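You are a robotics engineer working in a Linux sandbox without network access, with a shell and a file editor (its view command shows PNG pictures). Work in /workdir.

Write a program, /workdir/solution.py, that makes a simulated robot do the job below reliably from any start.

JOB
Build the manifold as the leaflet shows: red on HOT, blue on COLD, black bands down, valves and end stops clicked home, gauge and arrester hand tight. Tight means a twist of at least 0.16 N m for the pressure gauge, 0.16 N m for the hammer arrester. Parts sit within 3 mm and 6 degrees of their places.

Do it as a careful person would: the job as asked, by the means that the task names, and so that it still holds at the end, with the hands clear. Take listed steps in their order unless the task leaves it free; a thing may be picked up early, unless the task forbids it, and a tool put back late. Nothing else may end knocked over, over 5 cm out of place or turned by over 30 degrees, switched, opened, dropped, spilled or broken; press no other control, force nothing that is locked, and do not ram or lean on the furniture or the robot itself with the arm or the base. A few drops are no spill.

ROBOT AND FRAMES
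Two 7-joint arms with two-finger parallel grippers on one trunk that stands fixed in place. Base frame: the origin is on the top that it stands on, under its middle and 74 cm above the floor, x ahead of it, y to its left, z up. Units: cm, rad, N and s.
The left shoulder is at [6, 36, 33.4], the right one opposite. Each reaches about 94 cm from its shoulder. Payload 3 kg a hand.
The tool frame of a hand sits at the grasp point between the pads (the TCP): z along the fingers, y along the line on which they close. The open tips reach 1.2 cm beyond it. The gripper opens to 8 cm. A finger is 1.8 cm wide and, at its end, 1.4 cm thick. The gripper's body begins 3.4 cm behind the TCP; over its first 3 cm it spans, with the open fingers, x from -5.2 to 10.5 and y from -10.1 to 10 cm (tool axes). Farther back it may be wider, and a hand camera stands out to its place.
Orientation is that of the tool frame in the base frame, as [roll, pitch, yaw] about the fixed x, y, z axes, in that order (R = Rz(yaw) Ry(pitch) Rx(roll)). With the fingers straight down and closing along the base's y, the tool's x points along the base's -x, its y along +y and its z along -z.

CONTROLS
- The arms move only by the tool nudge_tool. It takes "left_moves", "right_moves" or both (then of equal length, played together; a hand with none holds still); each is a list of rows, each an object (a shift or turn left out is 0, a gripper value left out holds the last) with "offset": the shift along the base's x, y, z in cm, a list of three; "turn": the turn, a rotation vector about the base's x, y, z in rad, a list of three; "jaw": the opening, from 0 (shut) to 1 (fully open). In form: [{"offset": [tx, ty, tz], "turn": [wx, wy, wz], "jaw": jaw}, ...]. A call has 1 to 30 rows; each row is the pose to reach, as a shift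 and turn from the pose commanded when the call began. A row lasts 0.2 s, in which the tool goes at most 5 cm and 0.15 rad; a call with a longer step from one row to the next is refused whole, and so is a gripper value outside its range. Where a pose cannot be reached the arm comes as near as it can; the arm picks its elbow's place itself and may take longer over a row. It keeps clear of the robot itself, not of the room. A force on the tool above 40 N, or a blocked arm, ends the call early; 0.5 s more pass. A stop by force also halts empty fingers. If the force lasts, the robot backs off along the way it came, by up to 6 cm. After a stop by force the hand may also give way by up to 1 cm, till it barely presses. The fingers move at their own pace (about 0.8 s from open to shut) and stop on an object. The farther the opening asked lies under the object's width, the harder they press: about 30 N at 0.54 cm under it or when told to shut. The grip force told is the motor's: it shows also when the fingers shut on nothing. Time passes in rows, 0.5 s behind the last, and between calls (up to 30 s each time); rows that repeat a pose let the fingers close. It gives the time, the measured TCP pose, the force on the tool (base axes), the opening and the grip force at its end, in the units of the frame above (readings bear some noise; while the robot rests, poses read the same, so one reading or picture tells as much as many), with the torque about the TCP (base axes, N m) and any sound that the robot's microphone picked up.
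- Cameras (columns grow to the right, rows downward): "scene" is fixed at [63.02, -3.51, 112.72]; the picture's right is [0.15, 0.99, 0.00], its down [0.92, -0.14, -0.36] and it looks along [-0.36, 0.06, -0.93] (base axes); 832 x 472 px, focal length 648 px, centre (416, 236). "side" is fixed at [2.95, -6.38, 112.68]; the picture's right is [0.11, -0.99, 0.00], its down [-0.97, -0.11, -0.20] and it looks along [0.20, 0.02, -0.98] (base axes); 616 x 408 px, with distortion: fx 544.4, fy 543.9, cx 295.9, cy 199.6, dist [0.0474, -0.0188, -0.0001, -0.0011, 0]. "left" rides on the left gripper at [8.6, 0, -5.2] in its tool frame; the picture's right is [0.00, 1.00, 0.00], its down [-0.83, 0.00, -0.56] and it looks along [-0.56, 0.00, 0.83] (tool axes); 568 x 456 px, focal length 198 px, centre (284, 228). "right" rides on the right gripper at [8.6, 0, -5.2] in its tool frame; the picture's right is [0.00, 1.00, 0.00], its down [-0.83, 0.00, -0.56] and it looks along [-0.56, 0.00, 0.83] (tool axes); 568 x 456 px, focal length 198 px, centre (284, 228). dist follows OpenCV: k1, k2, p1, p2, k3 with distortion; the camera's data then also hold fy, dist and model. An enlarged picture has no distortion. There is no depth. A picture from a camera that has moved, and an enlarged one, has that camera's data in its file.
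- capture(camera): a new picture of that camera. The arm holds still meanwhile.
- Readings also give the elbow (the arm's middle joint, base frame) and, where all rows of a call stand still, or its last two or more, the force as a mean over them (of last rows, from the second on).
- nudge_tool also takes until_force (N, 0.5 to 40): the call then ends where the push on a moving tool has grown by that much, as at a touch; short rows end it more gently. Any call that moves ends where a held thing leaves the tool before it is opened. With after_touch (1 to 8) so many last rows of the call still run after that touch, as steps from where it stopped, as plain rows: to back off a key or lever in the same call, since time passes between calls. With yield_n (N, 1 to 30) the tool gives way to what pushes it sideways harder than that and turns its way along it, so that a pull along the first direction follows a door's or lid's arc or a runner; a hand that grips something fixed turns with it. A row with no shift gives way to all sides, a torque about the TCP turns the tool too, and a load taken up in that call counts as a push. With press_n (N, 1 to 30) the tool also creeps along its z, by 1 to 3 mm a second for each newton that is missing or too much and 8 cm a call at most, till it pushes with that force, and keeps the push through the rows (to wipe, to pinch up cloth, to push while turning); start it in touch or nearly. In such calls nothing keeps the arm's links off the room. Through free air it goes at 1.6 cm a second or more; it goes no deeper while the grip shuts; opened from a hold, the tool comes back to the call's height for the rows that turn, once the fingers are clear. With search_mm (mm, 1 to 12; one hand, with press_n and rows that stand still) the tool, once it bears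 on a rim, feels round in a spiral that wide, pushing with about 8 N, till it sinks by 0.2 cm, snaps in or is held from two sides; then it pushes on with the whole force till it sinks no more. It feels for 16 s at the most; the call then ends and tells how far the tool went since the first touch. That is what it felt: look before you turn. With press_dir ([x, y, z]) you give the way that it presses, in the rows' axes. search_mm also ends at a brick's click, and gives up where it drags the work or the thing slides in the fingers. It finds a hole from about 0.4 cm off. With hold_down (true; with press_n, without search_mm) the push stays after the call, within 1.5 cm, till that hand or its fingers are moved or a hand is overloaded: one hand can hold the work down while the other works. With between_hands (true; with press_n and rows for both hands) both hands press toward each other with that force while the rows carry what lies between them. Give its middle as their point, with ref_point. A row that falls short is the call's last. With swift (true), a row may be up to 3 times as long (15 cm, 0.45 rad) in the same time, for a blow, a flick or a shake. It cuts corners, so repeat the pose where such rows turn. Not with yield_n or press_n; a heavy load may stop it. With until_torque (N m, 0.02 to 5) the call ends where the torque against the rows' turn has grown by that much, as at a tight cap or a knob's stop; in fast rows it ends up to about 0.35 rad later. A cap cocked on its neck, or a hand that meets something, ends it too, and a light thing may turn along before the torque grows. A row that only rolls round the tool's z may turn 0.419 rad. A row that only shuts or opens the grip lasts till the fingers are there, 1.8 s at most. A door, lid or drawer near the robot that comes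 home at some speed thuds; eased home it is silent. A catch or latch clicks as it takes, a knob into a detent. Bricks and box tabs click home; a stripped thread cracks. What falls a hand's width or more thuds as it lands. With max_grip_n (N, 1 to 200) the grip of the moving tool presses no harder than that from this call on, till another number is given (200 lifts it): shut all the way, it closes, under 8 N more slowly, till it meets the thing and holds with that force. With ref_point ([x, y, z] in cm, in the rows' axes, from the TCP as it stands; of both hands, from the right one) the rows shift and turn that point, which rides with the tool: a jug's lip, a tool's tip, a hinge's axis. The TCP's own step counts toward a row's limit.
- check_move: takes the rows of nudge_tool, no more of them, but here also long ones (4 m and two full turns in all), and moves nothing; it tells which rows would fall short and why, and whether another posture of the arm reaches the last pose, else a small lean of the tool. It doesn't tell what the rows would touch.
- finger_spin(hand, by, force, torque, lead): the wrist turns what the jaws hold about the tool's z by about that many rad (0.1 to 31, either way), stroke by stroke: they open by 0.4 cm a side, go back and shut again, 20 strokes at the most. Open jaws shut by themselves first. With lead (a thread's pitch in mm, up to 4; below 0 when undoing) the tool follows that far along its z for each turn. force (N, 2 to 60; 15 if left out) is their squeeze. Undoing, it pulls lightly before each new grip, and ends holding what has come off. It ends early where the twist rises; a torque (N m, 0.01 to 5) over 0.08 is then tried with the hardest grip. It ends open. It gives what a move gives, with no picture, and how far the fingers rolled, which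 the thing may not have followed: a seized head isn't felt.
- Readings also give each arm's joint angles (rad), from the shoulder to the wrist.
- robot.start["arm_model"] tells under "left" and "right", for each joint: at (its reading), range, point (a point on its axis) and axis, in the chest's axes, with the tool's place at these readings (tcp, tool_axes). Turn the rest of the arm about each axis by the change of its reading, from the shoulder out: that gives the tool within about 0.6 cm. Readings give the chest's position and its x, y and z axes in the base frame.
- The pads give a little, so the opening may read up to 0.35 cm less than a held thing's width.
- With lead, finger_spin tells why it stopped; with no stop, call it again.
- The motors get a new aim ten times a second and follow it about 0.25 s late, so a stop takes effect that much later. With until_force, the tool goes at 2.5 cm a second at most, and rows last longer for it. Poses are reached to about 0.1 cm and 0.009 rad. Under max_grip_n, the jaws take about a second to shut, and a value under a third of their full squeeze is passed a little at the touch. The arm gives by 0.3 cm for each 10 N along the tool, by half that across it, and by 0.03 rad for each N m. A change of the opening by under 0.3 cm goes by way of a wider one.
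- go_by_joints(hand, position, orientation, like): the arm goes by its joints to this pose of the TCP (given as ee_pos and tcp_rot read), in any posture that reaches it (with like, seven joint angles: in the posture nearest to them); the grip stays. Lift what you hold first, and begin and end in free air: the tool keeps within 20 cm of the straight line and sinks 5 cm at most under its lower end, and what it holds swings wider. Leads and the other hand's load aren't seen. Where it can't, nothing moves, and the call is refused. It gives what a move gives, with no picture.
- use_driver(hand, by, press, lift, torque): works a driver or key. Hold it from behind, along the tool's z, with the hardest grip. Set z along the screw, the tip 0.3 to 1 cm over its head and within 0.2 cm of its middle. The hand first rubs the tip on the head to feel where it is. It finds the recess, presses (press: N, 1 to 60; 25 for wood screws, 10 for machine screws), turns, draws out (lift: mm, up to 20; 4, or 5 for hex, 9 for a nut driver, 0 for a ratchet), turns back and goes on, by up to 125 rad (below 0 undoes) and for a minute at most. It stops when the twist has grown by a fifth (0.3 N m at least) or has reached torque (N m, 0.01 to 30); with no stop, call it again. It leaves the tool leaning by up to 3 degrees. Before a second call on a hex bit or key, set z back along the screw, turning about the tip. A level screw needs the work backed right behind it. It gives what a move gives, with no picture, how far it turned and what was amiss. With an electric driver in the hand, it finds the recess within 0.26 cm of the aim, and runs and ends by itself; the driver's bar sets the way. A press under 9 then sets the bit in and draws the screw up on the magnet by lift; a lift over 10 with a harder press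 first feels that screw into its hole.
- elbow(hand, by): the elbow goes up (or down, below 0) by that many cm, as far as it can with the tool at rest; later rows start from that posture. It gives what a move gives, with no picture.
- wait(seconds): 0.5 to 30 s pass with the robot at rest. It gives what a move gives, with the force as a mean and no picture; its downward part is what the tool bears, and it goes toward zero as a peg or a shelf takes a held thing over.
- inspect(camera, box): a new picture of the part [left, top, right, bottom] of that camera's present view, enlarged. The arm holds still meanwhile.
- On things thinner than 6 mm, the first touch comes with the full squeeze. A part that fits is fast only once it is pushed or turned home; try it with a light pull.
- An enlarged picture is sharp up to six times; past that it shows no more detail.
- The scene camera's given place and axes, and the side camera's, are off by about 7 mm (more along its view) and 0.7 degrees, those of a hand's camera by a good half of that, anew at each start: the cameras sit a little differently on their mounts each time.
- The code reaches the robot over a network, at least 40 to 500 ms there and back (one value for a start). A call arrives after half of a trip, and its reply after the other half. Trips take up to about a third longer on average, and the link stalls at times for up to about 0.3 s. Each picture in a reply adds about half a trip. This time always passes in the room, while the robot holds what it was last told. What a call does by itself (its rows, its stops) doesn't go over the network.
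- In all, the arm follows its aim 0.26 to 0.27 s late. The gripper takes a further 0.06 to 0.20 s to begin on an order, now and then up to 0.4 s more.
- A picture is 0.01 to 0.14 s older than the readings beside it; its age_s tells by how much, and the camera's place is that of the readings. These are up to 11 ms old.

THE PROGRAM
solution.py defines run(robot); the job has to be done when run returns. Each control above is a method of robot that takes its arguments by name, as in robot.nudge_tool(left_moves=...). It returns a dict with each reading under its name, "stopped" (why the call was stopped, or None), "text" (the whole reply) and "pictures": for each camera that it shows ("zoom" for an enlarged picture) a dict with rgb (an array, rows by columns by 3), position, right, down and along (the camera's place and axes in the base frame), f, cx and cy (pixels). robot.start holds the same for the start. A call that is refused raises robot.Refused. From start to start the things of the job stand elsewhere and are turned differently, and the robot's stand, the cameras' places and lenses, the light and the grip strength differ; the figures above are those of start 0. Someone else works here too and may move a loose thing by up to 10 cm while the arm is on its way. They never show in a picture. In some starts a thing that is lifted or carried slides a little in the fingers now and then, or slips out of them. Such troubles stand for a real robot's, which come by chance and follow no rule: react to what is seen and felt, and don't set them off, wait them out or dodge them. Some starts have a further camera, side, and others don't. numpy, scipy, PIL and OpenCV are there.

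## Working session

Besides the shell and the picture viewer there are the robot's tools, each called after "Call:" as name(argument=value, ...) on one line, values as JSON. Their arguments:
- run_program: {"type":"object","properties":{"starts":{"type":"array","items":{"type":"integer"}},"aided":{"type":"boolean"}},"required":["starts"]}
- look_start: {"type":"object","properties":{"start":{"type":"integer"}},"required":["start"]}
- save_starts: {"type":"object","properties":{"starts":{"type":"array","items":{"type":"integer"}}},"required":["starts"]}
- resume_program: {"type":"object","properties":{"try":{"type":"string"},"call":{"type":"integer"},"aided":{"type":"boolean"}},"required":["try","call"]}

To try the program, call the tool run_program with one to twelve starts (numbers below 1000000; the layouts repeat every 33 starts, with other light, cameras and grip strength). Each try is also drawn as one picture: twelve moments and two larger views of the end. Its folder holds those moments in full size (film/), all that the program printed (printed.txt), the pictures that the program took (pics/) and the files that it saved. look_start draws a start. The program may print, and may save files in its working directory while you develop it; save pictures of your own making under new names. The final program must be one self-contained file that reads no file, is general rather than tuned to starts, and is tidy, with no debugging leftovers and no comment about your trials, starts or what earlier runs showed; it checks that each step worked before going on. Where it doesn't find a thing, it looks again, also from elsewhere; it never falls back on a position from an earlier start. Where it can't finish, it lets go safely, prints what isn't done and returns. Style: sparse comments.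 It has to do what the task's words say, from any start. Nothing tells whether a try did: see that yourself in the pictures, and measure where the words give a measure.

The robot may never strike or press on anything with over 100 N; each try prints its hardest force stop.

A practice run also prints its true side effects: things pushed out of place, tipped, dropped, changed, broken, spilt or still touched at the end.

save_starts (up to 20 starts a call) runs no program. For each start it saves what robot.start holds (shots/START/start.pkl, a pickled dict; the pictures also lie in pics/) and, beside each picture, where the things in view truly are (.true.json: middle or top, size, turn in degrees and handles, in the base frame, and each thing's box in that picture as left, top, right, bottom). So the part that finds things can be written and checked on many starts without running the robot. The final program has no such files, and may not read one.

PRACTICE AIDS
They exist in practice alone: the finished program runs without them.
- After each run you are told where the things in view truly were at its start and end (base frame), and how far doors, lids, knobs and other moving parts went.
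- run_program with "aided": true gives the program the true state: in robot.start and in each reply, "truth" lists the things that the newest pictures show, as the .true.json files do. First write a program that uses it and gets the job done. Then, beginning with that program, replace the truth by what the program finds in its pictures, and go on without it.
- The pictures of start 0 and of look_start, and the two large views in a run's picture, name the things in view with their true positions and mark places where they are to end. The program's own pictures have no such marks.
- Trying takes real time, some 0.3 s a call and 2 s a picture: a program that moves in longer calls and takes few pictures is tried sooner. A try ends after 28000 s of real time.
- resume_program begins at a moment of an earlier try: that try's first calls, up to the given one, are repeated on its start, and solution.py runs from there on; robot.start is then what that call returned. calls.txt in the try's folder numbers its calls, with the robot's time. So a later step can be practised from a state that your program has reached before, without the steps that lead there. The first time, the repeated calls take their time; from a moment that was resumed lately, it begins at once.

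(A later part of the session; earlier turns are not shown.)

View /workdir/dev/end_058_0.png

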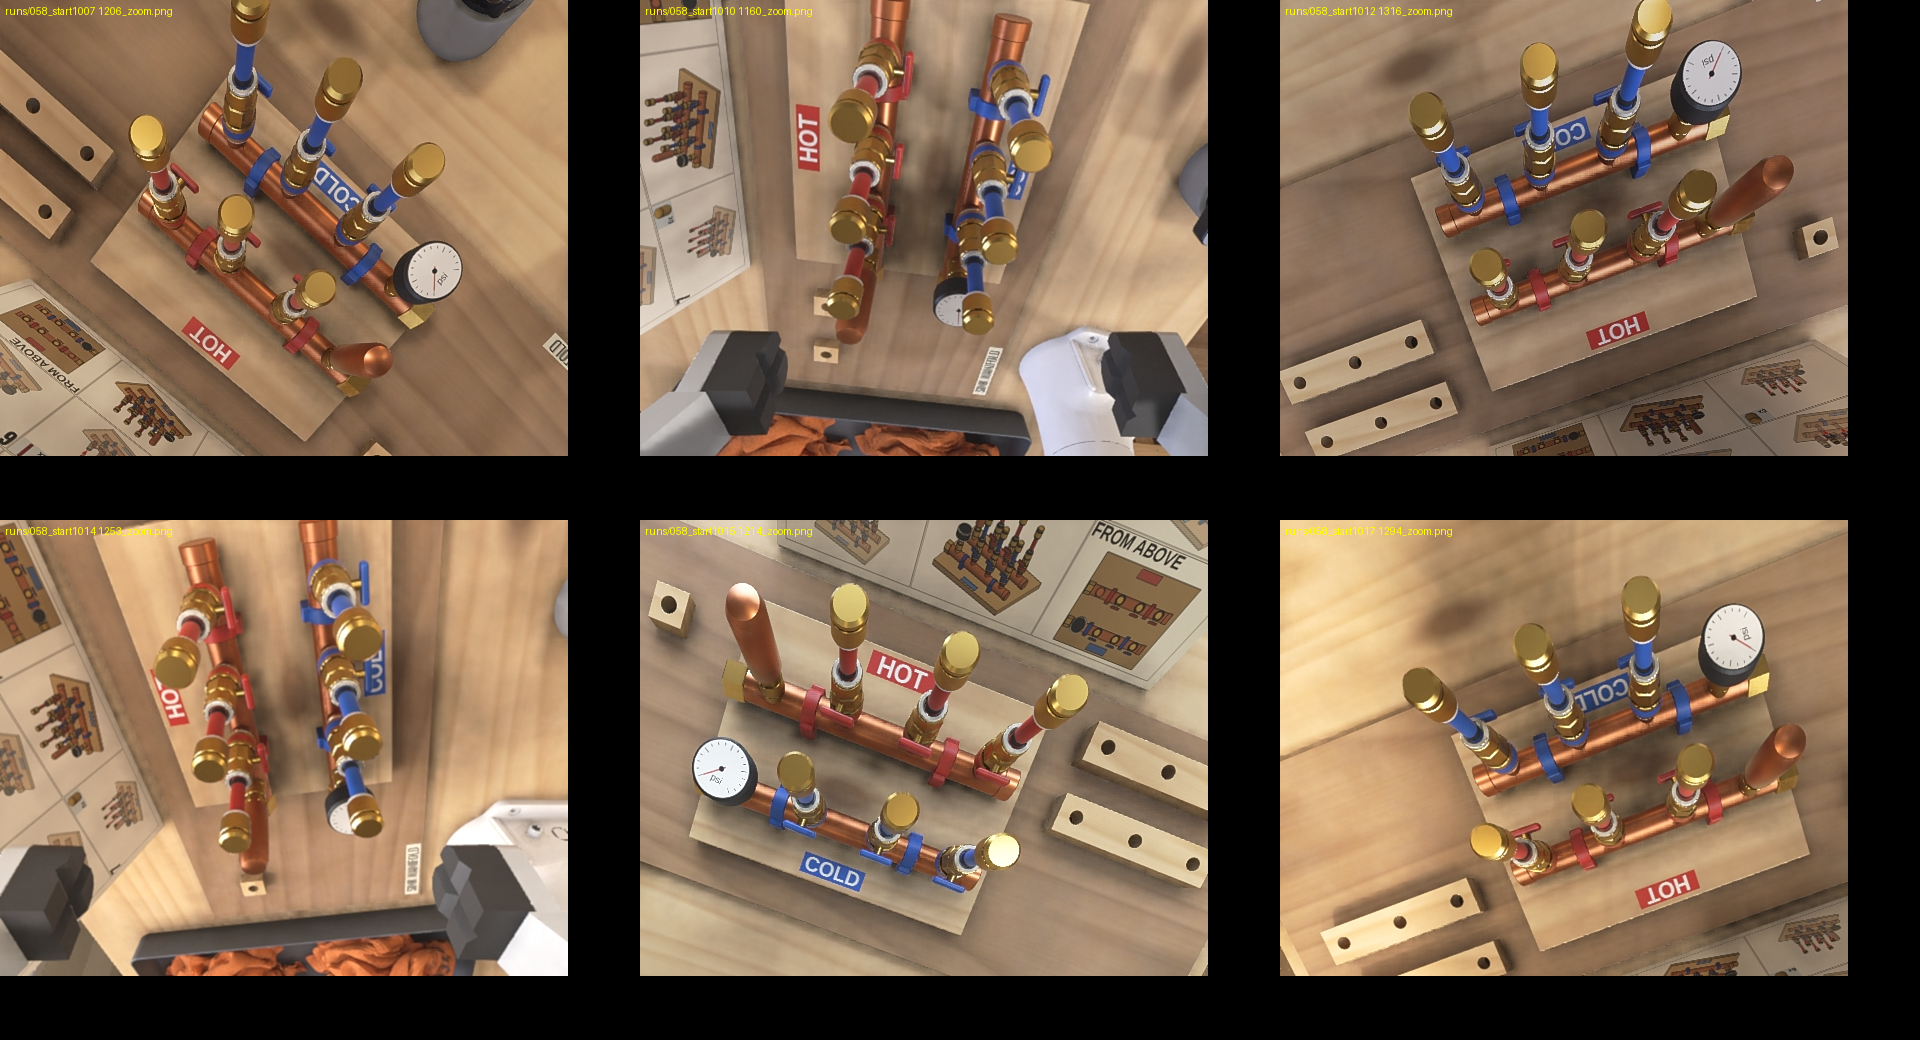

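View /workdir/dev/end_058_1.png

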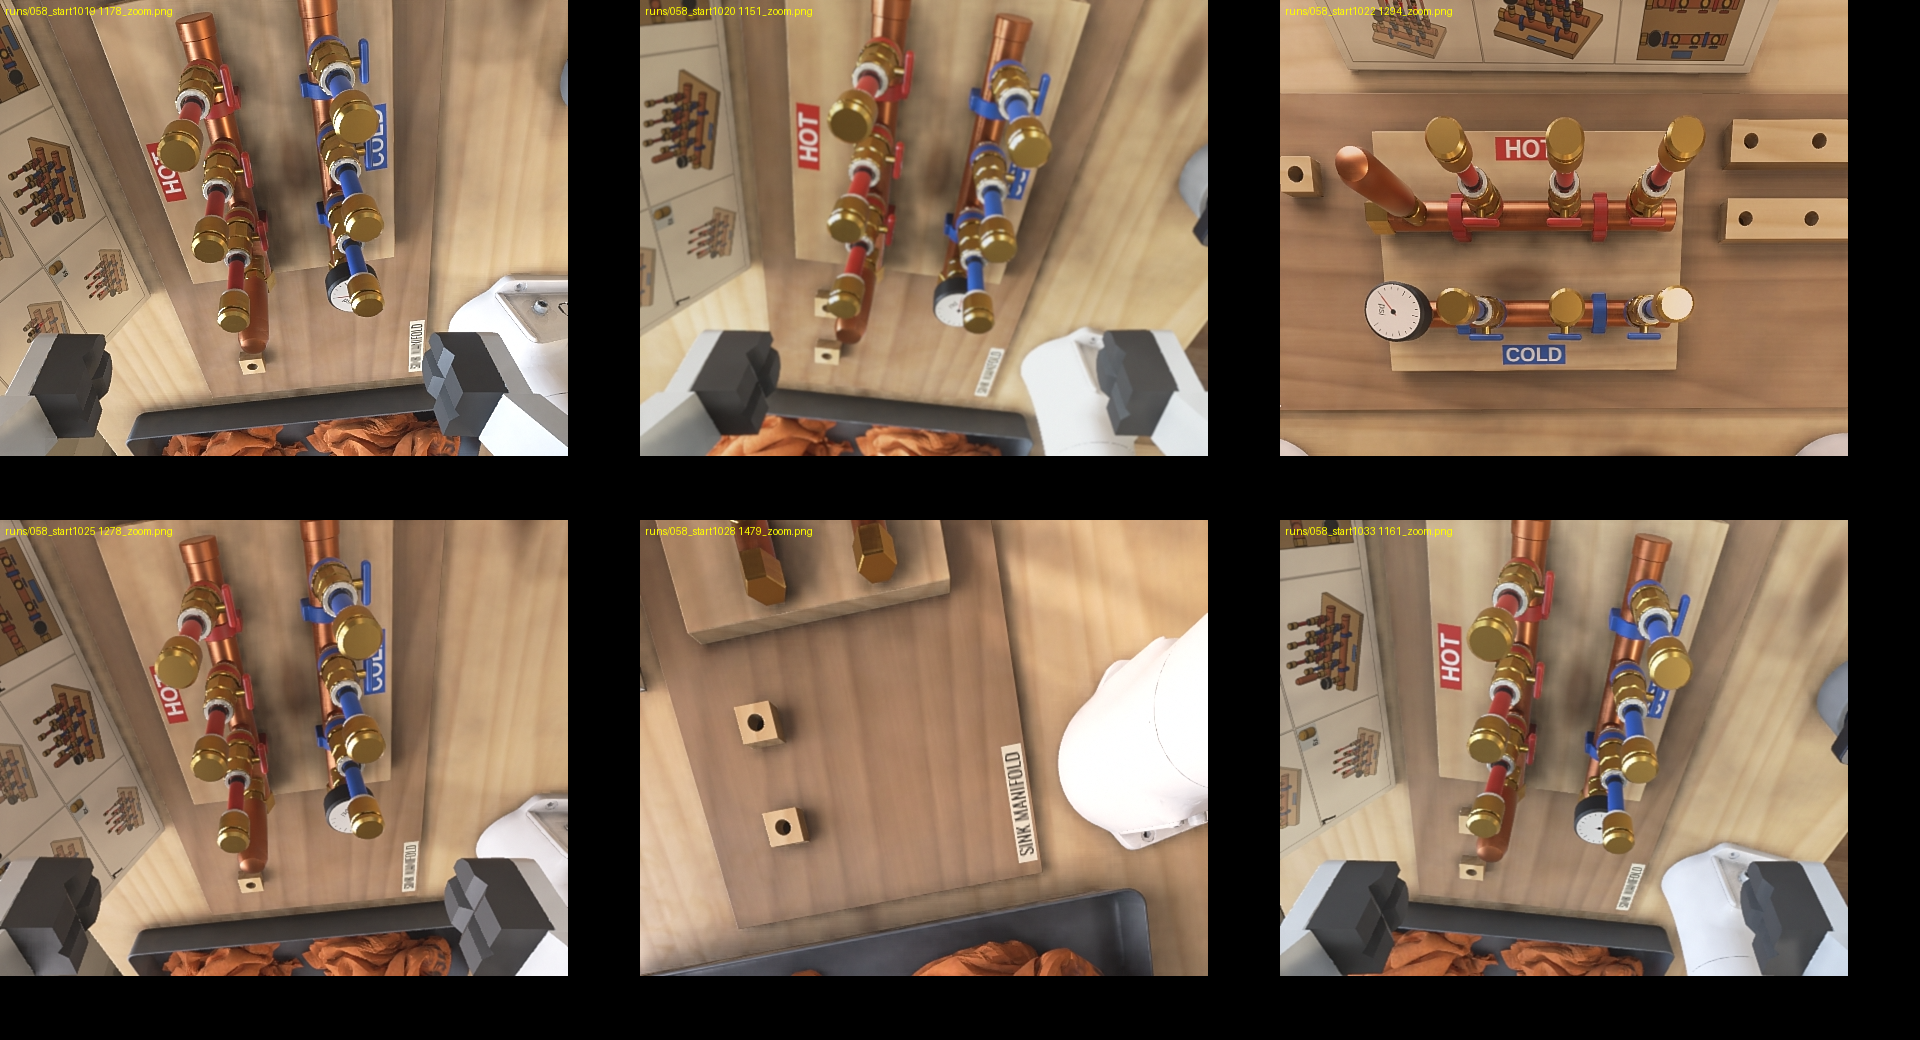

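```bash
cd /workdir; ls dev | head -100; cat src/a_head.py; cat src/f_plan.py
```

```text
base.py
cal0.pkl
cal1.pkl
cal11.pkl
cal12.pkl
cal14.pkl
cal18.pkl
cal19.pkl
cal21.pkl
cal22.pkl
cal23.pkl
cal3.pkl
cal4.pkl
cal6.pkl
cal8.pkl
collect1.py
dd.sh
drop.py
dry.py
ed.py
end_058_0.png
end_058_1.png
geo1.py
geo2.py
geo3.py
geo4.py
geo5.py
geo6.py
h5.py
hdl.pkl
hdl5.pkl
hook.py
kin.py
lib.py
only_survey.py
parts0.pkl
parts1.pkl
parts11.pkl
parts12.pkl
parts14.pkl
parts18.pkl
parts19.pkl
parts21.pkl
parts22.pkl
parts23.pkl
parts3.pkl
parts4.pkl
parts6.pkl
parts8.pkl
probe.pkl
replay.py
rv.py
sheet058.py
stubs.pkl
t18.py
t_1028.py
t_23.py
t_23b.py
t_23c.py
t_28.py
t_board.py
t_cal.py
t_cls.py
t_cover.py
t_crop.py
t_det.py
t_dim.py
t_dress.py
t_dress2.py
t_dress3.py
t_dress4.py
t_h10.py
t_h2.py
t_h3.py
t_h5.py
t_h6.py
t_h7.py
t_h8.py
t_h9.py
t_hand.py
t_hdl.py
t_hdl2.py
t_hold.py
t_hold2.py
t_hold3.py
t_leaf.py
t_lie.py
t_like.py
t_list.py
t_lv.py
t_mv.py
t_ortho.py
t_plan.py
t_port.py
t_probe.py
t_probe2.py
t_probe3.py
t_ref.py
t_sc.py
t_skew.py
"""Builds the push-fit sink manifold with two arms, guided by the hand cameras. Units: cm, rad, N."""
from contextlib import suppress
from dataclasses import dataclass, replace
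from functools import cache, cached_property
from heapq import merge
from itertools import islice, product

import cv2
import numpy as np
from scipy import ndimage as ndi
from scipy.optimize import least_squares
from scipy.spatial.transform import Rotation as Rot

UP = np.array([0.0, 0.0, 1.0])


def unit(v):
    v = np.asarray(v, float)
    return v / (np.linalg.norm(v, axis=-1, keepdims=True) + 1e-12)


def turn(vector):
    return Rot.from_rotvec(vector).as_matrix()


def rotvec(matrix):
    return Rot.from_matrix(matrix).as_rotvec()


def wrap(angle):
    return (angle + np.pi) % (2 * np.pi) - np.pi


def heading(angle):
    return np.stack([np.cos(angle), np.sin(angle), np.zeros_like(angle, float)], -1)


def bearing(v):
    return np.arctan2(v[..., 1], v[..., 0])


def frame(z, x):
    """Axes with the given z, and x as near the given one as it can be."""
    z = unit(z)
    y = unit(np.cross(z, x))
    return np.stack([np.cross(y, z), y, z], -1)


def swing(a, b):
    """The shortest turn from one direction to another."""
    return turn(unit(np.cross(a, b)) * np.arctan2(np.linalg.norm(np.cross(a, b)), a @ b))


def every(*values):
    """All combinations, as one array for each argument."""
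    return [axis.ravel() for axis in np.meshgrid(*values, indexing="ij")]


def box(low, high, grow=0.0):
    return np.array(list(product(*zip(np.subtract(low, grow), np.add(high, grow)))))


def tool(yaw, lean=0.0):
    """Fingers down, the camera looking towards yaw; a positive lean lifts the camera."""
    return turn(np.multiply.outer(yaw, UP)) @ np.diag([-1.0, 1.0, -1.0]) @ turn(np.multiply.outer(lean, [0, 1, 0]))


# ---------------------------------------------------------------- choosing grasps


@dataclass(frozen=True)
class Grip:
    """How a shape is held: the tool's height on it, the stretch fit for the pads, its width there,
    the tilt that it rights itself from, the height of a shoulder that the pads must stay over, and its slope when lying."""
    height: float
    stretch: tuple
    width: float
    tilt: float = 0.0
    shoulder: float = -9.0
    sag: float = 0.0


GRIPS = {GAUGE: Grip(4.3, (3.1, 5.3), 4.95), ARRESTER: Grip(7.5, (2.6, 9.2), 2.75), VALVE: Grip(5.4, (4.2, 5.75), 2.36, 0.24, 4.15, 0.12),
         RISER: Grip(5.9, (0.1, 7.7), 1.25), STOP: Grip(1.45, (0.3, 2.3), 2.25, 0.33, 0.25)}
FLATS = Grip(4.75, (2.2, 4.1), 2.6)  # a valve by its hexagon, to turn it in its seat
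YAWS, LEANS = np.arange(72) * np.pi / 36, np.arange(-7, 8) * 0.15
DIRECT, STAND_UP, LAY_DOWN, SHIFT = range(4)
SPARE, FIRM = 1.3, 0.5


@dataclass(eq=False)
class Grasp:
    cost: float
    arm: Arm
    part: Part
    p: np.ndarray
    R: np.ndarray
    opening: float
    scope: float = 1.0


def sweep_costs(arm, bench, p, R, widths):
    """Infinite where the hand cannot go in along its fingers to these poses, and dearer where it is a close thing."""
    cost, points = arm.strain(p, R), hand_points(*widths)
    for back in (0, 0.7, 1.5, 3, 5, STANDOFF, 12):
        free = np.isfinite(cost)
        there = (p - back * R[:, :, 2])[free], R[free]
        cost[free] += np.where(np.minimum(bench.room(points, *there), arm.wrist_room(bench, *there)) > 0.12, 0, np.inf)
    free = np.isfinite(cost)
    margin = np.min([arm.margin(points, p[free] - back * R[free, :, 2], R[free]) for back in np.arange(6) * 0.4], 0)
    cost[free] += 1.5 * ramp(-bench.room(points, p[free], R[free], wide=True), -0.6, 1.0) + margin_costs(margin)
    return cost


def margin_costs(margin):
    return np.where(margin > -0.25, 15 * ramp(-margin, -0.15, 0.1), np.inf)


def viewpoints(arm, target, bench, eyes, count):
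    """Tool poses that look down on the target, each from as new a side as can be; eyes gathers the camera's places."""
    x, y, z, yaw, lean = every(np.arange(-16, 17, 4), np.arange(-16, 17, 4), max(target[2], 12) + np.array([12, 16]), YAWS[::4], [0, 0.45])
    p, R = target * [1, 1, 0] + np.stack([x, y, z], -1), tool(yaw, lean)
    eye = p + R @ LENS_PLACE
    sight = np.einsum("ni,nij->nj", unit(target - eye), R @ LENS_AXES)
    cost = 4 * arm.strain(p, R) + 9 * ramp(-p[:, 0], -20, -10) + 8 * np.hypot(sight[:, 0], sight[:, 1] + 0.3) + 0.1 * np.linalg.norm(target - eye, axis=1)
    points, order = hand_points(8.0)[::3], np.argsort(cost)[:500]
    p, R, eye, cost = p[order], R[order], eye[order], cost[order]
    cost[(np.minimum(bench.room(points, p, R, wide=True), arm.margin(points, p, R)) < 2) | (arm.wrist_room(bench, p, R) < 2)] = np.inf
    for _ in range(count):
        crowding = sum(np.exp(-((eye - other) ** 2).sum(1) / 200) for other in eyes)
        k = np.argmin(cost + 5 * crowding + 0.15 * np.linalg.norm(rotvec(R @ arm.R.T), axis=1))
        if np.isfinite(cost[k]):
            eyes.append(eye[k])
            cost += 10 * (np.linalg.norm(eye - eye[k], axis=1) < 6)
            yield p[k], R[k]


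def upright_lean(axis):
    """The tool's lean at which a part with this axis (in the tool's frame) stands upright."""
    return np.arctan2(np.copysign(np.hypot(axis[..., 0], axis[..., 1]), axis[..., 0]), -axis[..., 2])


def endwise(hold):
    return abs(hold.R[1, 2]) > 0.7


def breadth(hold):
    """How far apart the pads stand on a part that lies so in the tool's frame."""
    return hold.shape.length if endwise(hold) else GRIPS[hold.shape].width


def squared(hold):
    """The part as the closing pads set it: midway between them and square to them."""
    axis = unit(hold.R[:, 2] * ([0, 1, 0] if endwise(hold) else [1, 0, 1]))
    return replace(hold, p=hold.middle * [1, 0, 1] - axis * hold.shape.length / 2, R=swing(hold.R[:, 2], axis) @ hold.R)


def seat_costs(arm, goal, bench):
    """What it costs to put a part in its place, by the tool's lean and its yaw from the goal's x axis."""
    lean, yaw = every(LEANS, YAWS)
    grip, R = GRIPS[goal.shape], tool(yaw + bearing(goal.R[:, 0]), lean)
    cost = sweep_costs(arm, bench, np.tile(goal.at(grip.height), (len(R), 1)), R, [grip.width + SPARE])
    cost += np.where(lean > 0, 2, 5) * np.abs(lean) + 4 * (goal.shape in THREADED) * (lean != 0)
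    return with_leeway(cost.reshape(len(LEANS), -1), goal.shape)


def with_leeway(cost, shape):
    """The cost by yaw, with room to either side, and for a thread room to turn it clockwise."""
    return np.max([np.roll(cost, k, -1) for k in range(-1, 7 if shape in THREADED else 2)], 0)


def pad_contact(stretch, foot, axis):
    """How much of this stretch of a part lies between the pads, from its foot and axis in the tool's frame."""
    ends = (np.array([[-0.8, -0.7], [0.8, 1.1]]) - foot[..., None, ::2]) / (axis[..., None, ::2] + 1e-9)
    return np.minimum(ends.max(-2).min(-1), stretch[1]) - np.maximum(ends.min(-2).max(-1), stretch[0])


def hand_choices(arm, part, plain):
    """Yaws and leans of the tool, shifts of the part from the middle of the pads, and heights on it that are worth a try."""
    axis, out = part.R[:, 2], (part.p - arm.shoulder) * [1, 1, 0]
    height = GRIPS[part.shape].height
    if abs(axis[2]) < 0.9:
        leans, height = np.arange(-12, 22) / 20, height + 0.3 * (part.shape is STOP)
        if plain:
            shifts, height = ([0.7, 1.0], [height, height + 1.4]) if part.shape is RISER else ([0, 0.35], height)
            return every(bearing(axis) + [0, np.pi], leans, [0, -0.3, -0.6], 0, shifts, height)
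        heights = height - np.array([0, -1.4, 1.5, 3, 4] if part.shape in (RISER, ARRESTER) else [0, 4.4] if part.shape is VALVE else 0)
        skews = [0, -0.2, 0.2] + [-0.4, 0.4] * (part.shape is STOP)
        return every(bearing(axis) + np.add.outer([0, np.pi], skews), leans, np.arange(-3, 3) / 4, [0, -0.6, 0.6, -1.2, 1.2, -2.2, 2.2],
                     [0, 0.35, 0.7, 1.0], heights)
    if axis[2] < 0:
        height = 3.9 if part.shape is GAUGE else 0.8
    if plain:
        return every(YAWS, LEANS[4:], 0, 0, [0, 0.35], height)
    if np.linalg.norm(out) < 14:
        return every(bearing(out) + np.arange(-7, 8) / 8, np.arange(17, 27) / 25, np.arange(-5, 4) / 6,
                     [0, -1.2, 1.2, -2, 2, -2.5, 2.5], np.arange(9) / 6, height)
    return every(YAWS, LEANS[4:], [0, -0.5, 0.5], [0, -1.2, 1.2, -2.2, 2.2], [0, 0.35, 0.7], height)


def grasps(arm, part, bench, seating, plain=True):
    """The arm's grasps of a part, roughly the cheapest first."""
    grip, axis = GRIPS[part.shape], part.R[:, 2]
    if not np.isfinite(arm.strain(part.p + UP * 10, tool(YAWS[::6]))).any() and arm.side * part.p[1] < 0:
        return
    yaw, lean, x, y, z, height = hand_choices(arm, part, plain)
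    R, centre = tool(yaw, lean), np.stack([x, y, z], -1)
    held_axis = axis @ R
    lowest = grip.shoulder + 1.2 * np.abs(held_axis[:, 2]) + 0.9 * np.abs(held_axis[:, 0])
    height = np.where((axis[2] > -0.9) & (height > grip.shoulder), np.maximum(height, lowest), height)[:, None]
    p = part.p + axis * height - np.einsum("nij,nj->ni", R, centre)
    opening = np.minimum(grip.width + SPARE + 2 * np.abs(y), 8)
    proper, contact = (pad_contact(stretch, centre - held_axis * height, held_axis)
                       for stretch in (grip.stretch, (0.25, grip.stretch[1]) if part.shape is VALVE else grip.stretch))
    low, high, r = part.shape.stack[:, :3].T
    rear = (z[:, None] + held_axis[:, 2:] * (np.r_[low, high] - height) - np.sqrt(1.0001 - held_axis[:, 2:] ** 2) * np.r_[r, r]).min(1)

    upright = upright_lean(held_axis * [1, 0, 1])
    row = np.rint((upright + 0.045 * np.sign(upright) - LEANS[0]) / 0.15).astype(int)
    handle = bearing(np.einsum("nij,nj->ni", tool(0 * yaw, upright), part.R[:, 0] @ R))
    padded = np.pad(seating, ((1, 1), (0, 0)), constant_values=np.inf)
    row, column = (row + 1).clip(0, len(padded) - 1), np.rint(-handle / YAWS[1]).astype(int) % len(YAWS)
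    seat_cost = padded[row, column] if part.shape is VALVE else padded.min(1)[row]

    standing = upright - np.clip(upright, -grip.tilt, grip.tilt)
    corners = np.array([[0.9, 1.2], [-0.9, 1.2], [10.8, -3.4], [-5.3, -4.45]])
    depth = (np.cos(standing)[:, None] * corners[:, 1] - np.sin(standing)[:, None] * corners[:, 0]).max(1)
    stands = (np.abs(standing) < 1.0) & ((p - part.p) @ axis > depth + 0.2)
    direct, lies = np.isfinite(seat_cost) & (proper > FIRM + 0.25), (-2.3 < upright) & (upright < 2.75)
    kind = np.select([direct, stands, lies], [DIRECT, STAND_UP, LAY_DOWN], SHIFT)
    cost = np.where(kind == DIRECT, seat_cost, 8 * kind + 2 * np.abs(standing)) + np.abs(lean)
    cost += 3 * np.abs(y) + np.abs(x) + 1.5 * z + 4 * ramp(-contact, -1.4, -0.3) + np.interp(np.abs(held_axis[:, 1]), [0, 0.25, 0.4], [0, 3.75, 30])

    order = np.flatnonzero((contact > 0.35) & (rear > -3.2) & (opening - 2 * np.abs(y) > grip.width + 0.7) & np.isfinite(arm.strain(p, R)))
    corners = np.concatenate(hand_boxes(grip.width))
    order = order[bench.room(corners, p[order], R[order]) > 0.12]
    least = cost[order] + arm.strain(p[order], R[order]) + margin_costs(arm.margin(corners, p[order], R[order]))
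    order, least, ready = order[np.argsort(least)][:np.isfinite(least).sum()], np.r_[np.sort(least), np.full(300, np.inf)], []
    for start in range(0, len(order), 300):
        batch = order[start:start + 300]
        for wide in np.unique(opening[batch]):
            some = batch[opening[batch] == wide]
            cost[some] += sweep_costs(arm, bench, p[some], R[some], np.arange(wide, grip.width - 0.1, -SPARE))
        ready = sorted([*ready, *batch[np.isfinite(cost[batch])]], key=lambda k: -cost[k])
        while ready and cost[ready[-1]] < least[start + 300] + 1.5:
            k = ready.pop()
            yield Grasp(cost[k], arm, part, p[k], R[k], opening[k])


def end_grasps(arm, part, bench):
    """Grasps of a lying part by its two ends, to move one that no finger fits beside."""
    length = part.shape.length
    if abs(part.R[2, 2]) > 0.4 or length + SPARE > 8:
        return
    side, skew, lean, x, z = every([-np.pi / 2, np.pi / 2], [0, -0.15, 0.15], LEANS, np.arange(-3, 4) * 0.3, np.arange(6) * 0.3)
    R = tool(bearing(part.R[:, 2]) + side + skew, lean)
    p = part.middle - x[:, None] * R[:, :, 0] - z[:, None] * R[:, :, 2]
    cost = 8 * SHIFT + np.abs(lean) + 3 * np.hypot(x, z) + 15 * np.abs(skew) + sweep_costs(arm, bench, p, R, [length, length + SPARE])
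    for k in np.argsort(cost)[:np.isfinite(cost).sum()]:
        yield Grasp(cost[k], arm, part, p[k], R[k], length + SPARE)


def resting_places(arm, bench, board, away_from):
    """Tool poses that set the held part down in the open, upright if it can be, and how the part then rests."""
    held, grip = arm.held, GRIPS[arm.held.shape]
    openness = sum(ndi.distance_transform_edt(np.isclose(bench.bare, level), bench.CELL) for level in (0, MAT_TOP))
    to_things = ndi.distance_transform_edt(bench.bare < 2, bench.CELL)
    spots = board.at(plane(TABLE[0] + [4, 8, 0], TABLE[-1] - 3, 2.0, 0.0).reshape(-1, 3))
    apart = np.min([np.linalg.norm((spots - point)[:, :2], axis=1) for point in [arm.shoulder] + [part.middle for part in away_from]], 0)
    spots = spots[(apart > 17) & (bench.height(openness, spots) > held.shape.radius + 0.8)]
    spots[:, 2] = bench.height(bench.bare, spots)
    standing = upright_lean(held.R[:, 2])
    for share in (0, 0.5, 1):
        goal, anchor, lying = np.copysign(share * np.pi, standing), share * held.shape.length, share == 0.5
        slack = max(grip.tilt, 0.3 * lying)
        leans = np.unique([standing - goal - np.clip(standing - goal, -s, s) for s in np.linspace(0, slack, 4)])
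        leans = leans[(-1.1 < leans) & (leans < 1.4)]
        if not len(leans):
            continue
        k, yaw, lean = every(np.arange(len(spots)), YAWS[::3], leans)
        R, octant = tool(yaw, lean) @ squared(held).R @ held.R.T, yaw // (np.pi / 4)
        p = spots[k] - R @ held.at(anchor)
        p[:, 2] = spots[k, 2] - (R[:len(leans), 2] @ np.concatenate(held.hulls()).T).min(1)[np.arange(len(k)) % len(leans)]
        covered = spots[k] + np.linspace(-0.5, 0.5, 5)[:, None, None] * (R @ held.R[:, 2]) * held.shape.length * lying
        edge = bench.height(openness, covered).min(0)
        cost = ((3 if lying else 6) * np.abs(standing - goal - lean) + 0.02 * np.linalg.norm(p - arm.p, axis=1) - spots[k, 2]
                - 0.3 * np.minimum(bench.height(to_things, spots[k]), 10) - 0.3 * np.minimum(edge, 5))
        order = np.flatnonzero((edge > held.shape.radius + 0.8) & np.isfinite(arm.strain(p, R)))
        order = order[bench.room(np.concatenate(hand_boxes(breadth(held))), p[order], R[order]) > 0.12]
        order = order[np.argsort(cost[order] + arm.strain(p[order], R[order]))]
        order = order[np.sort(np.unique(8 * k[order] + octant[order], return_index=True)[1])]
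        for batch in np.array_split(order, max(len(order) // 50, 25)):
            cost[batch] += sweep_costs(arm, bench, p[batch], R[batch], [breadth(held), breadth(held) + SPARE])
            batch = batch[np.argsort(cost[batch])]
            for n in batch[np.sort(np.unique(octant[batch], return_index=True)[1])]:
                if np.isfinite(cost[n]):
                    part = held.carried(p[n], R[n])
                    axis = unit(heading(bearing(part.R[:, 2])) - UP * grip.sag if lying else part.R[:, 2] * UP)
                    foot = spots[k[n]] + UP * held.shape.radius * lying - axis * anchor
                    yield p[n], R[n], replace(part, p=foot, R=swing(part.R[:, 2], axis) @ part.R)
```

```bash
cd /workdir && sed -n 1,330p src/g_job.py
```

```text
# ---------------------------------------------------------------- the job

# The height of each part's foot when it is home, and how deep it has then gone in.
HOME = {GAUGE: (7.1, 1.1), ARRESTER: (7.1, 1.1), VALVE: (7.68, 2.2), RISER: (11.85, 1.83), STOP: (17.85, 1.8)}
PUSH = {VALVE: 32, RISER: 8, STOP: 22}
TWIST, HOVER = 0.24, SLIDE + 0.8
SPIN = 3.0  # degrees; a valve swivels on its stub and may turn a little more as its riser goes in
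ZONES = [(-22, -18), (-8, -30), (10, -26), (17, -3), (13, 32), (-6, 33)]


@dataclass(eq=False)
class Seat:
    """A place in the manifold, and the part that sits there."""
    name: str
    goal: Part
    below: "Seat" = None
    part: Part = None
    fast: bool = False
    surveys: int = 0

    def takes(self, part):
        return part.shape is self.goal.shape and part.colour == self.goal.colour

    def aim(self):
        """The goal, moved over the mouth of the part below as that really stands."""
        if not (self.below and self.below.part):
            return self.goal
        return self.goal.shifted((self.below.part.top - self.goal.p) * [1, 1, 0])

    def gap(self, part):
        """How far the part's foot is over its home."""
        return part.p[2] - self.goal.p[2]

    def error(self, spin=4.5):
        """How far the part is off its place: sideways, tilted, or spun by a share of so many degrees; 1 is as much as is safe."""
        if self.goal.shape in THREADED:
            return 0.0
        offset = self.part.top - self.goal.top if self.below else self.part.middle - self.goal.middle
        return max(np.hypot(*offset[:2]) / 0.3, np.linalg.norm(rotvec(self.part.R @ self.goal.R.T) / np.radians([4.5, 4.5, spin])))


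def leaflet_steps(board):
    """The seats in the leaflet's order. The valves' handles point away from the HOT side."""
    def seat(shape, x, y, colour=None, below=None):
        goal = Part(shape, board.at([x, y, HOME[shape][0]]), turn(UP * (board.yaw + np.pi)), colour)
        number = "" if shape in THREADED else f" {round(2 - y / 7)}"
        return Seat(f"{shape.name}{number} on {'HOT' if x == HOT else 'COLD'}", goal, below)

    outlets = [(x, y, colour) for x, colour in ((HOT, RED), (COLD, BLUE)) for y in STUBS[2::-1, 1]]
    valves = [seat(VALVE, *outlet) for outlet in outlets]
    risers = [seat(RISER, *outlet, valve) for outlet, valve in zip(outlets, valves)]
    stops = [seat(STOP, x, y, None, riser) for (x, y, _), riser in zip(outlets, risers)]
    return [[seat(GAUGE, COLD, PORT_Y), seat(ARRESTER, HOT, PORT_Y)], valves[:3], valves[3:], risers[:3], risers[3:], stops]


class Job:
    def __init__(self, robot):
        self.robot, self.arms = robot, [Arm(robot, "left"), Arm(robot, "right")]
        self.arm, self.board, self.ground = self.arms[0], None, None
        self.fixed, self.barred = [box([-20, -76, 0], [100, 76, 25])], None
        self.steps, self.loose, self.eyes, self.tried = [], [], [], []
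        self.doubt, self.taken = None, None

    @property
    def seats(self):
        return [seat for step in self.steps for seat in step]

    def things(self, without=()):
        return [part for part in self.loose + [seat.part for seat in self.seats if seat.part] if part not in without]

    def bench(self, without=(), extra=()):
        return Bench(TRUNK + self.fixed + all_hulls(self.things(without) + list(extra)))

    def seat_bench(self, seat):
        return self.bench([other.part for other in self.seats if np.linalg.norm((other.goal.p - seat.goal.p)[:2]) < 1])

    def occluders(self, part):
        near = [other for other in self.things([part]) + self.board.fittings() if np.linalg.norm((other.middle - part.middle)[:2]) < 20]
        return all_hulls([other for other in near if other.shape not in (STUB, RISER) or other.top[2] > part.middle[2] + 1], 0.1)

    # -------- getting about

    def park(self, arm):
        away = np.linalg.norm(arm.p - arm.rest) > 3
        if away:
            self.go(arm.rest, tool(0.0), arm=arm)
        if arm.contortion > (0.4 if away else 1.0):
            arm.unwind(arm.p)

    def use(self, arm):
        self.arm = arm
        self.park(self.arms[arm is self.arms[0]])
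        if arm.contortion > 1.0:
            self.park(arm)

    def way(self, arm, p, R, back=0):
        """Legs to a point that far behind the pose, from where the arm can go on to it and get up and away again; else None."""
        clear = p - STANDOFF * R[:, 2]
        for berth, legs in arm.routes(p + back, R, self.bench()):
            onward = [(p, R), (clear, R), (arm.outside(np.r_[clear[:2], max(clear[2], 27)], R, berth, clear), R)]
            if arm.can_follow(legs + onward * bool(np.any(back))):
                return legs
        return None

    def go(self, p, R, opening=None, arm=None):
        arm = arm or self.arm
        legs = self.way(arm, p, R) or next((legs for _, legs in arm.routes(p, R, self.bench())), None)
        if legs is None:
            raise Setback(f"the {arm.name} arm finds no free way")
        arm.follow(legs, opening)

    def let_go(self, opening=None):
        arm = self.arm
        arm.held = None
        arm.jaws(opening or arm.width + SPARE)
        arm.move(arm.p - STANDOFF * arm.R[:, 2], pace=2.0)

    # -------- looking

    def look_at(self, target, half, count):
        """Views from several sides, by the hand in use unless the place is on the other one's side or it finds no way."""
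        arms, views = sorted(self.arms, key=lambda arm: -arm.side * target[1] - 24 * (arm is self.arm)), []
        for arm in arms * 2:
            self.use(arm)
            for p, R in viewpoints(arm, target, self.bench(), self.eyes, count + 2):
                if legs := self.way(arm, p, R):
                    arm.follow(legs, 8.0)
                    views.append(arm.look(target, half))
                if len(views) == count:
                    self.eyes = self.eyes[-16:]
                    return views
        raise Setback("the place cannot be seen")

    def find_jig(self):
        """Finds the board, calibrates both cameras on it, and returns the views taken."""
        for arm in self.arms:
            self.park(arm)
        for arm, x in product(self.arms, (36, 48)):
            self.use(arm)
            self.go(np.array([x, 0.0, 32]), tool(-0.3 * arm.side), 8.0)
            views = [arm.look()]
            arm.camera.wood = np.median(chroma(views[0].rgb[60:260, 140:420]).reshape(-1, 2), 0)
            board = find_board(views[0])
            if board:
                self.fixed = [box([-20, -76, 0], [100, 76, 12]), board.at(box([22, -60, 0], [60, 60, 25]))]
                views += self.stub_views(arm, board) + self.stub_views(self.arms[arm is self.arms[0]], board)
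                if calibrate(views[1:], board):
                    views[0].settle()
                    self.board, self.steps = board, leaflet_steps(board)
                    return views
        raise Stuck("the board was not found")

    def stub_views(self, arm, board):
        self.use(arm)
        views = []
        for roll, aside, z, lean in ((0.8, 6, 22, 0), (2.1, -6, 21, 0), (-0.3, 0, 16, 0), (-0.8, 0, 20, 0.5), (-2.1, 6, 22, 0)):
            yaw = bearing(board.p - arm.shoulder) + arm.side * (roll - np.pi / 4)
            self.go(board.p + (1.5 + 8 * lean) * heading(yaw) + aside * heading(yaw + np.pi / 2) + UP * z, tool(yaw, lean), 8.0)
            views.append(arm.look())
        return views

    def survey(self, views=()):
        """Looks over the whole table for the leaflet and the loose parts."""
        board, views = self.board, list(views)
        for zone in sorted((board.at([*zone, 3]) for zone in ZONES), key=lambda zone: -self.arm.side * zone[1]):
            views += self.look_at(zone, 19, 2)
        if not self.ground:
            furniture = find_leaflet(views, board) + [board.at(hull) for hull in TRAY]
            woodwork = [board.at(hull) for hull in (MAT, *WOODWORK)]
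            self.fixed = furniture + woodwork + all_hulls(board.fittings())
            self.ground, self.barred = Bench(woodwork), Bench(furniture + TRUNK)
        self.search(views, board.p, 60)

    def search(self, views, centre, radius):
        """Finds anew the loose parts within that far of the centre."""
        self.loose = [part for part in self.loose if np.linalg.norm((part.middle - centre)[:2]) > radius]
        search = Search(views, self.board.hulls() + all_hulls(self.things(), 0.2), self.ground)
        table = self.board.at(TABLE + np.sign(TABLE) * [8, 3, 0])
        seeds = search.seeds(np.maximum(centre - radius - 3, table.min(0)), np.minimum(centre + radius + 3, table.max(0)))
        seeds = [seed for seed in seeds if np.linalg.norm((seed - centre)[:2]) < radius + 3 and self.barred.height(self.barred.bare, seed) < 3.5
                 and all(np.linalg.norm((seed - arm.shoulder)[:2]) > 8.5 for arm in self.arms)]
        for part in search.parts(seeds, {seat.goal.shape for seat in self.seats if not seat.part}):
            if part.gaps(self.ground)[0] < 1.0 and all(np.linalg.norm(part.middle - other.middle) > 1.5 for other in self.things()):
                self.loose.append(grounded(part))

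    def missing(self):
        empty = [seat for seat in self.seats if not seat.part]
        return [seat for seat in empty if sum(seat.takes(part) for part in self.loose) < sum(seat.takes(other.goal) for other in empty)]

    def look_again(self, seat):
        """Backs away from the place where something went wrong and finds out how things stand there."""
        place, self.doubt = self.doubt, None
        self.let_go(min(self.arm.width + 2.5, 8))
        if np.linalg.norm((place - seat.goal.p)[:2]) < 4:
            self.inspect([seat])
        if not seat.part:
            self.search_near(place)

    def search_near(self, place):
        place = np.r_[place[:2], 2]
        self.search(self.look_at(place, 15, 3), place, 14)
        if self.missing():
            self.survey()

    def confirm(self, part, views):
        """The part's pose from close by."""
        others = self.occluders(part)
        give = (0.5, 0.5, 0.03, 0.015, 0.015, 0.015) if part.standing else (0.5, 0.5, 0.2, 0.1, 0.1, 0.2)
        fit = refine(part, views, others, self.ground, give, reach=0.5)
        if fit.match < 0.45 or np.linalg.norm(fit.middle - part.middle) > 0.6:
            raise Setback(f"the {part.shape.name} is not where it was", part.middle)
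        if part in self.loose and len(views) == 1:
            flipped = part.shape in (RISER, STOP) and np.diff(likeness([fit, fit.reversed()], views, others)[1]) > 0.35
            seen = fit.reversed() if flipped else dress(fit, views, 0.35)
            if seen.colour != fit.colour or np.linalg.norm(rotvec(seen.R @ fit.R.T)) > 0.25:
                self.loose[self.loose.index(part)] = seen
                raise Setback(f"the {part.shape.name} is not as it seemed")
        return true_handle(fit, views, others, self.ground)

    def check_hold(self):
        """Measures how the part sits in the fingers, since it may have slid down or been knocked askew."""
        arm, part = self.arm, self.arm.load
        view, others = arm.look(part.middle - UP * 0.8, part.shape.length / 2 + 1.9), self.occluders(part)
        axes = frame(arm.R @ (arm.R[2] * [1, 0, 1]), np.cross(arm.R[:, 1], UP))
        fits, scores = [], []
        for tilts in ([0], [-0.15, 0.15, -0.3, 0.3, -0.45, 0.45]):
            for tilt, slide in product(tilts, np.arange(5) * 0.6):
                guess = part.shifted(-arm.p - slide * axes[:, 2]).carried(arm.p, turn(tilt * arm.R[:, 1]))
                fit = refine(guess, [view], others, self.ground, (0.08, 0.03, 0.3, 0.005, 0.05, 0.005), axes)
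                aside, _, down = (fit.middle - guess.middle) @ axes - [0, 0, slide]
                fits.append(fit)
                scores.append(fit.match - 2 * abs(aside) - 0.1 * abs(down) - 0.3 * abs(tilt))
            if max(fit.match for fit in fits) > (0.85 if part.shape is RISER else 0.55):
                break
        agreement, contrast = likeness(fits, [view], others)
        fit = fits[np.argmax(scores + agreement + 0.3 * contrast)]
        if fit.match > 0.4:
            arm.held = true_handle(fit, [view], others, self.ground).within(arm.p, arm.R)
        return fit.match > 0.4

    def track(self, views, pairs=()):
        """Follows the board, which slides easily, by its bare stubs and by pairs of expected and seen points."""
        arm, pairs = self.arm, list(pairs)
        stubs = [seat.goal.at(STUB_TOP - seat.goal.p[2]) for seat in self.seats if seat.goal.shape is VALVE and not seat.part]
        hulls = all_hulls(self.things() + ([arm.load] if arm.held else []), 0.5)
        for view in views:
            hidden = view.cover([hull for hull in hulls if hull[:, 2].max() > STUB_TOP]).view(np.uint8)
            shown = [stub for stub in stubs if view.sees(stub) and not sample(hidden, view.project(stub))]
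            for reach in (1.2, 3.0):
                found = [(stub, view.onto(uv, STUB_TOP)) for stub in shown if (uv := stub_centre(view, stub, reach)) is not None]
                if found:
                    break
            pairs += found
        if not pairs:
            return
        expected, seen = np.array(pairs).transpose(1, 0, 2) - self.board.p

        def misfit(x):
            return np.r_[np.ravel((expected @ turn(UP * x[2]).T - seen)[:, :2] + x[:2]), 0.2 * x[:2], 4 * x[2]]

        fit = least_squares(misfit, np.r_[np.median(seen - expected, 0)[:2], 0], loss="soft_l1", f_scale=0.04)
        if views and (np.hypot(*fit.fun[:-3].reshape(-1, 2).T) < 0.15).sum() < 2 and np.abs(seen - expected).max() > 0.3:
            return
        R = turn(UP * fit.x[2])
        p = self.board.p + np.r_[fit.x[:2], 0] - R @ self.board.p
        for seat in self.seats:
            seat.goal, seat.part = seat.goal.carried(p, R), seat.part and seat.part.carried(p, R)

    def inspect(self, seats):
        """Measures what sits in these seats."""
        middle = np.mean([seat.goal.middle for seat in seats], 0)
        views = self.look_at(middle, 4 + max(np.linalg.norm(seat.goal.p - middle) for seat in seats), 3)
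        self.track(views)
        fits = {}
        for seat in seats:
            aim, others = seat.aim(), self.occluders(seat.part or seat.aim())
            fit = replace(aim, match=0.0)
            for shift in (*np.outer([0, 0.7, 1.4], UP), *0.7 * heading(YAWS[::12]), *1.4 * heading(YAWS[::8])):
                if fit.match < 0.7:
                    other = refine(aim.shifted(shift), views, others, self.ground, (0.2, 0.2, 0.5, 0.05, 0.05, 0.01))
                    fit = max(fit, other, key=lambda fit: fit.match - (0.3 if seat.fast else 0.08) * np.linalg.norm(fit.p - aim.p))
            fits[seat] = true_handle(dress(fit, views), views, others, self.ground) if fit.match > 0.4 else None
        valves = [(seat.goal.at(1.5), fit.at(1.5)) for seat, fit in fits.items() if fit and seat.fast and fit.shape is VALVE]
        if len(valves) > 2:
            self.track([], valves)
        for seat, fit in fits.items():
            home = fit is not None and seat.gap(fit) < 0.35
            if seat.fast and not home and len(seats) > 1:
                self.inspect([seat])
            else:
                seat.part, seat.fast = fit, seat.fast and home

    # -------- handling

    def seatings(self, seat):
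        bench = self.seat_bench(seat)
        return {arm: seat_costs(arm, seat.goal, bench) for arm in self.arms}

    def options(self, parts, seatings, benches):
        """Grasps of these parts by either arm, the cheapest first; awkward ones only once the plain ones are used up."""
        def ranked(part, arm, plain):
            by_the_ends = () if plain else end_grasps(arm, part, benches[part])
            for grasp in merge(grasps(arm, part, benches[part], seatings[arm], plain), by_the_ends, key=lambda grasp: grasp.cost):
                failed = [other for other in self.tried if other.arm is arm and np.linalg.norm(other.part.middle - part.middle) < 1.0]
                if not any(np.linalg.norm(other.p - grasp.p) < 0.8 * other.scope and np.linalg.norm(other.R - grasp.R) < 0.3 * other.scope
                           for other in failed):
                    yield replace(grasp, cost=grasp.cost + sum(other.scope for other in failed) + 0.3 * (arm is not self.arm))

        def both(plain):
            return [ranked(part, arm, plain) for part in parts for arm in self.arms]

        for grasp in merge(*both(True), key=lambda grasp: grasp.cost):
            if grasp.cost > 7:
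                break
            yield grasp
        yield from merge(*both(True), *both(False), key=lambda grasp: grasp.cost)

    def choose(self, parts, seat):
        for grasp in islice(self.options(parts, self.seatings(seat), {part: self.bench([part]) for part in parts}), 80):
            self.use(grasp.arm)
            if abs(self.arm.width - grasp.opening) > 0.4:
                self.arm.jaws(grasp.opening)
            if self.way(self.arm, grasp.p, grasp.R, -STANDOFF * grasp.R[:, 2]):
                return grasp
            self.tried.append(replace(grasp, scope=0.5))
        return None

    def take_hold(self, grasp, force=FULL):
        """Looks, goes in along the fingers, looks once more and grips."""
        arm, part = grasp.arm, grasp.part
```

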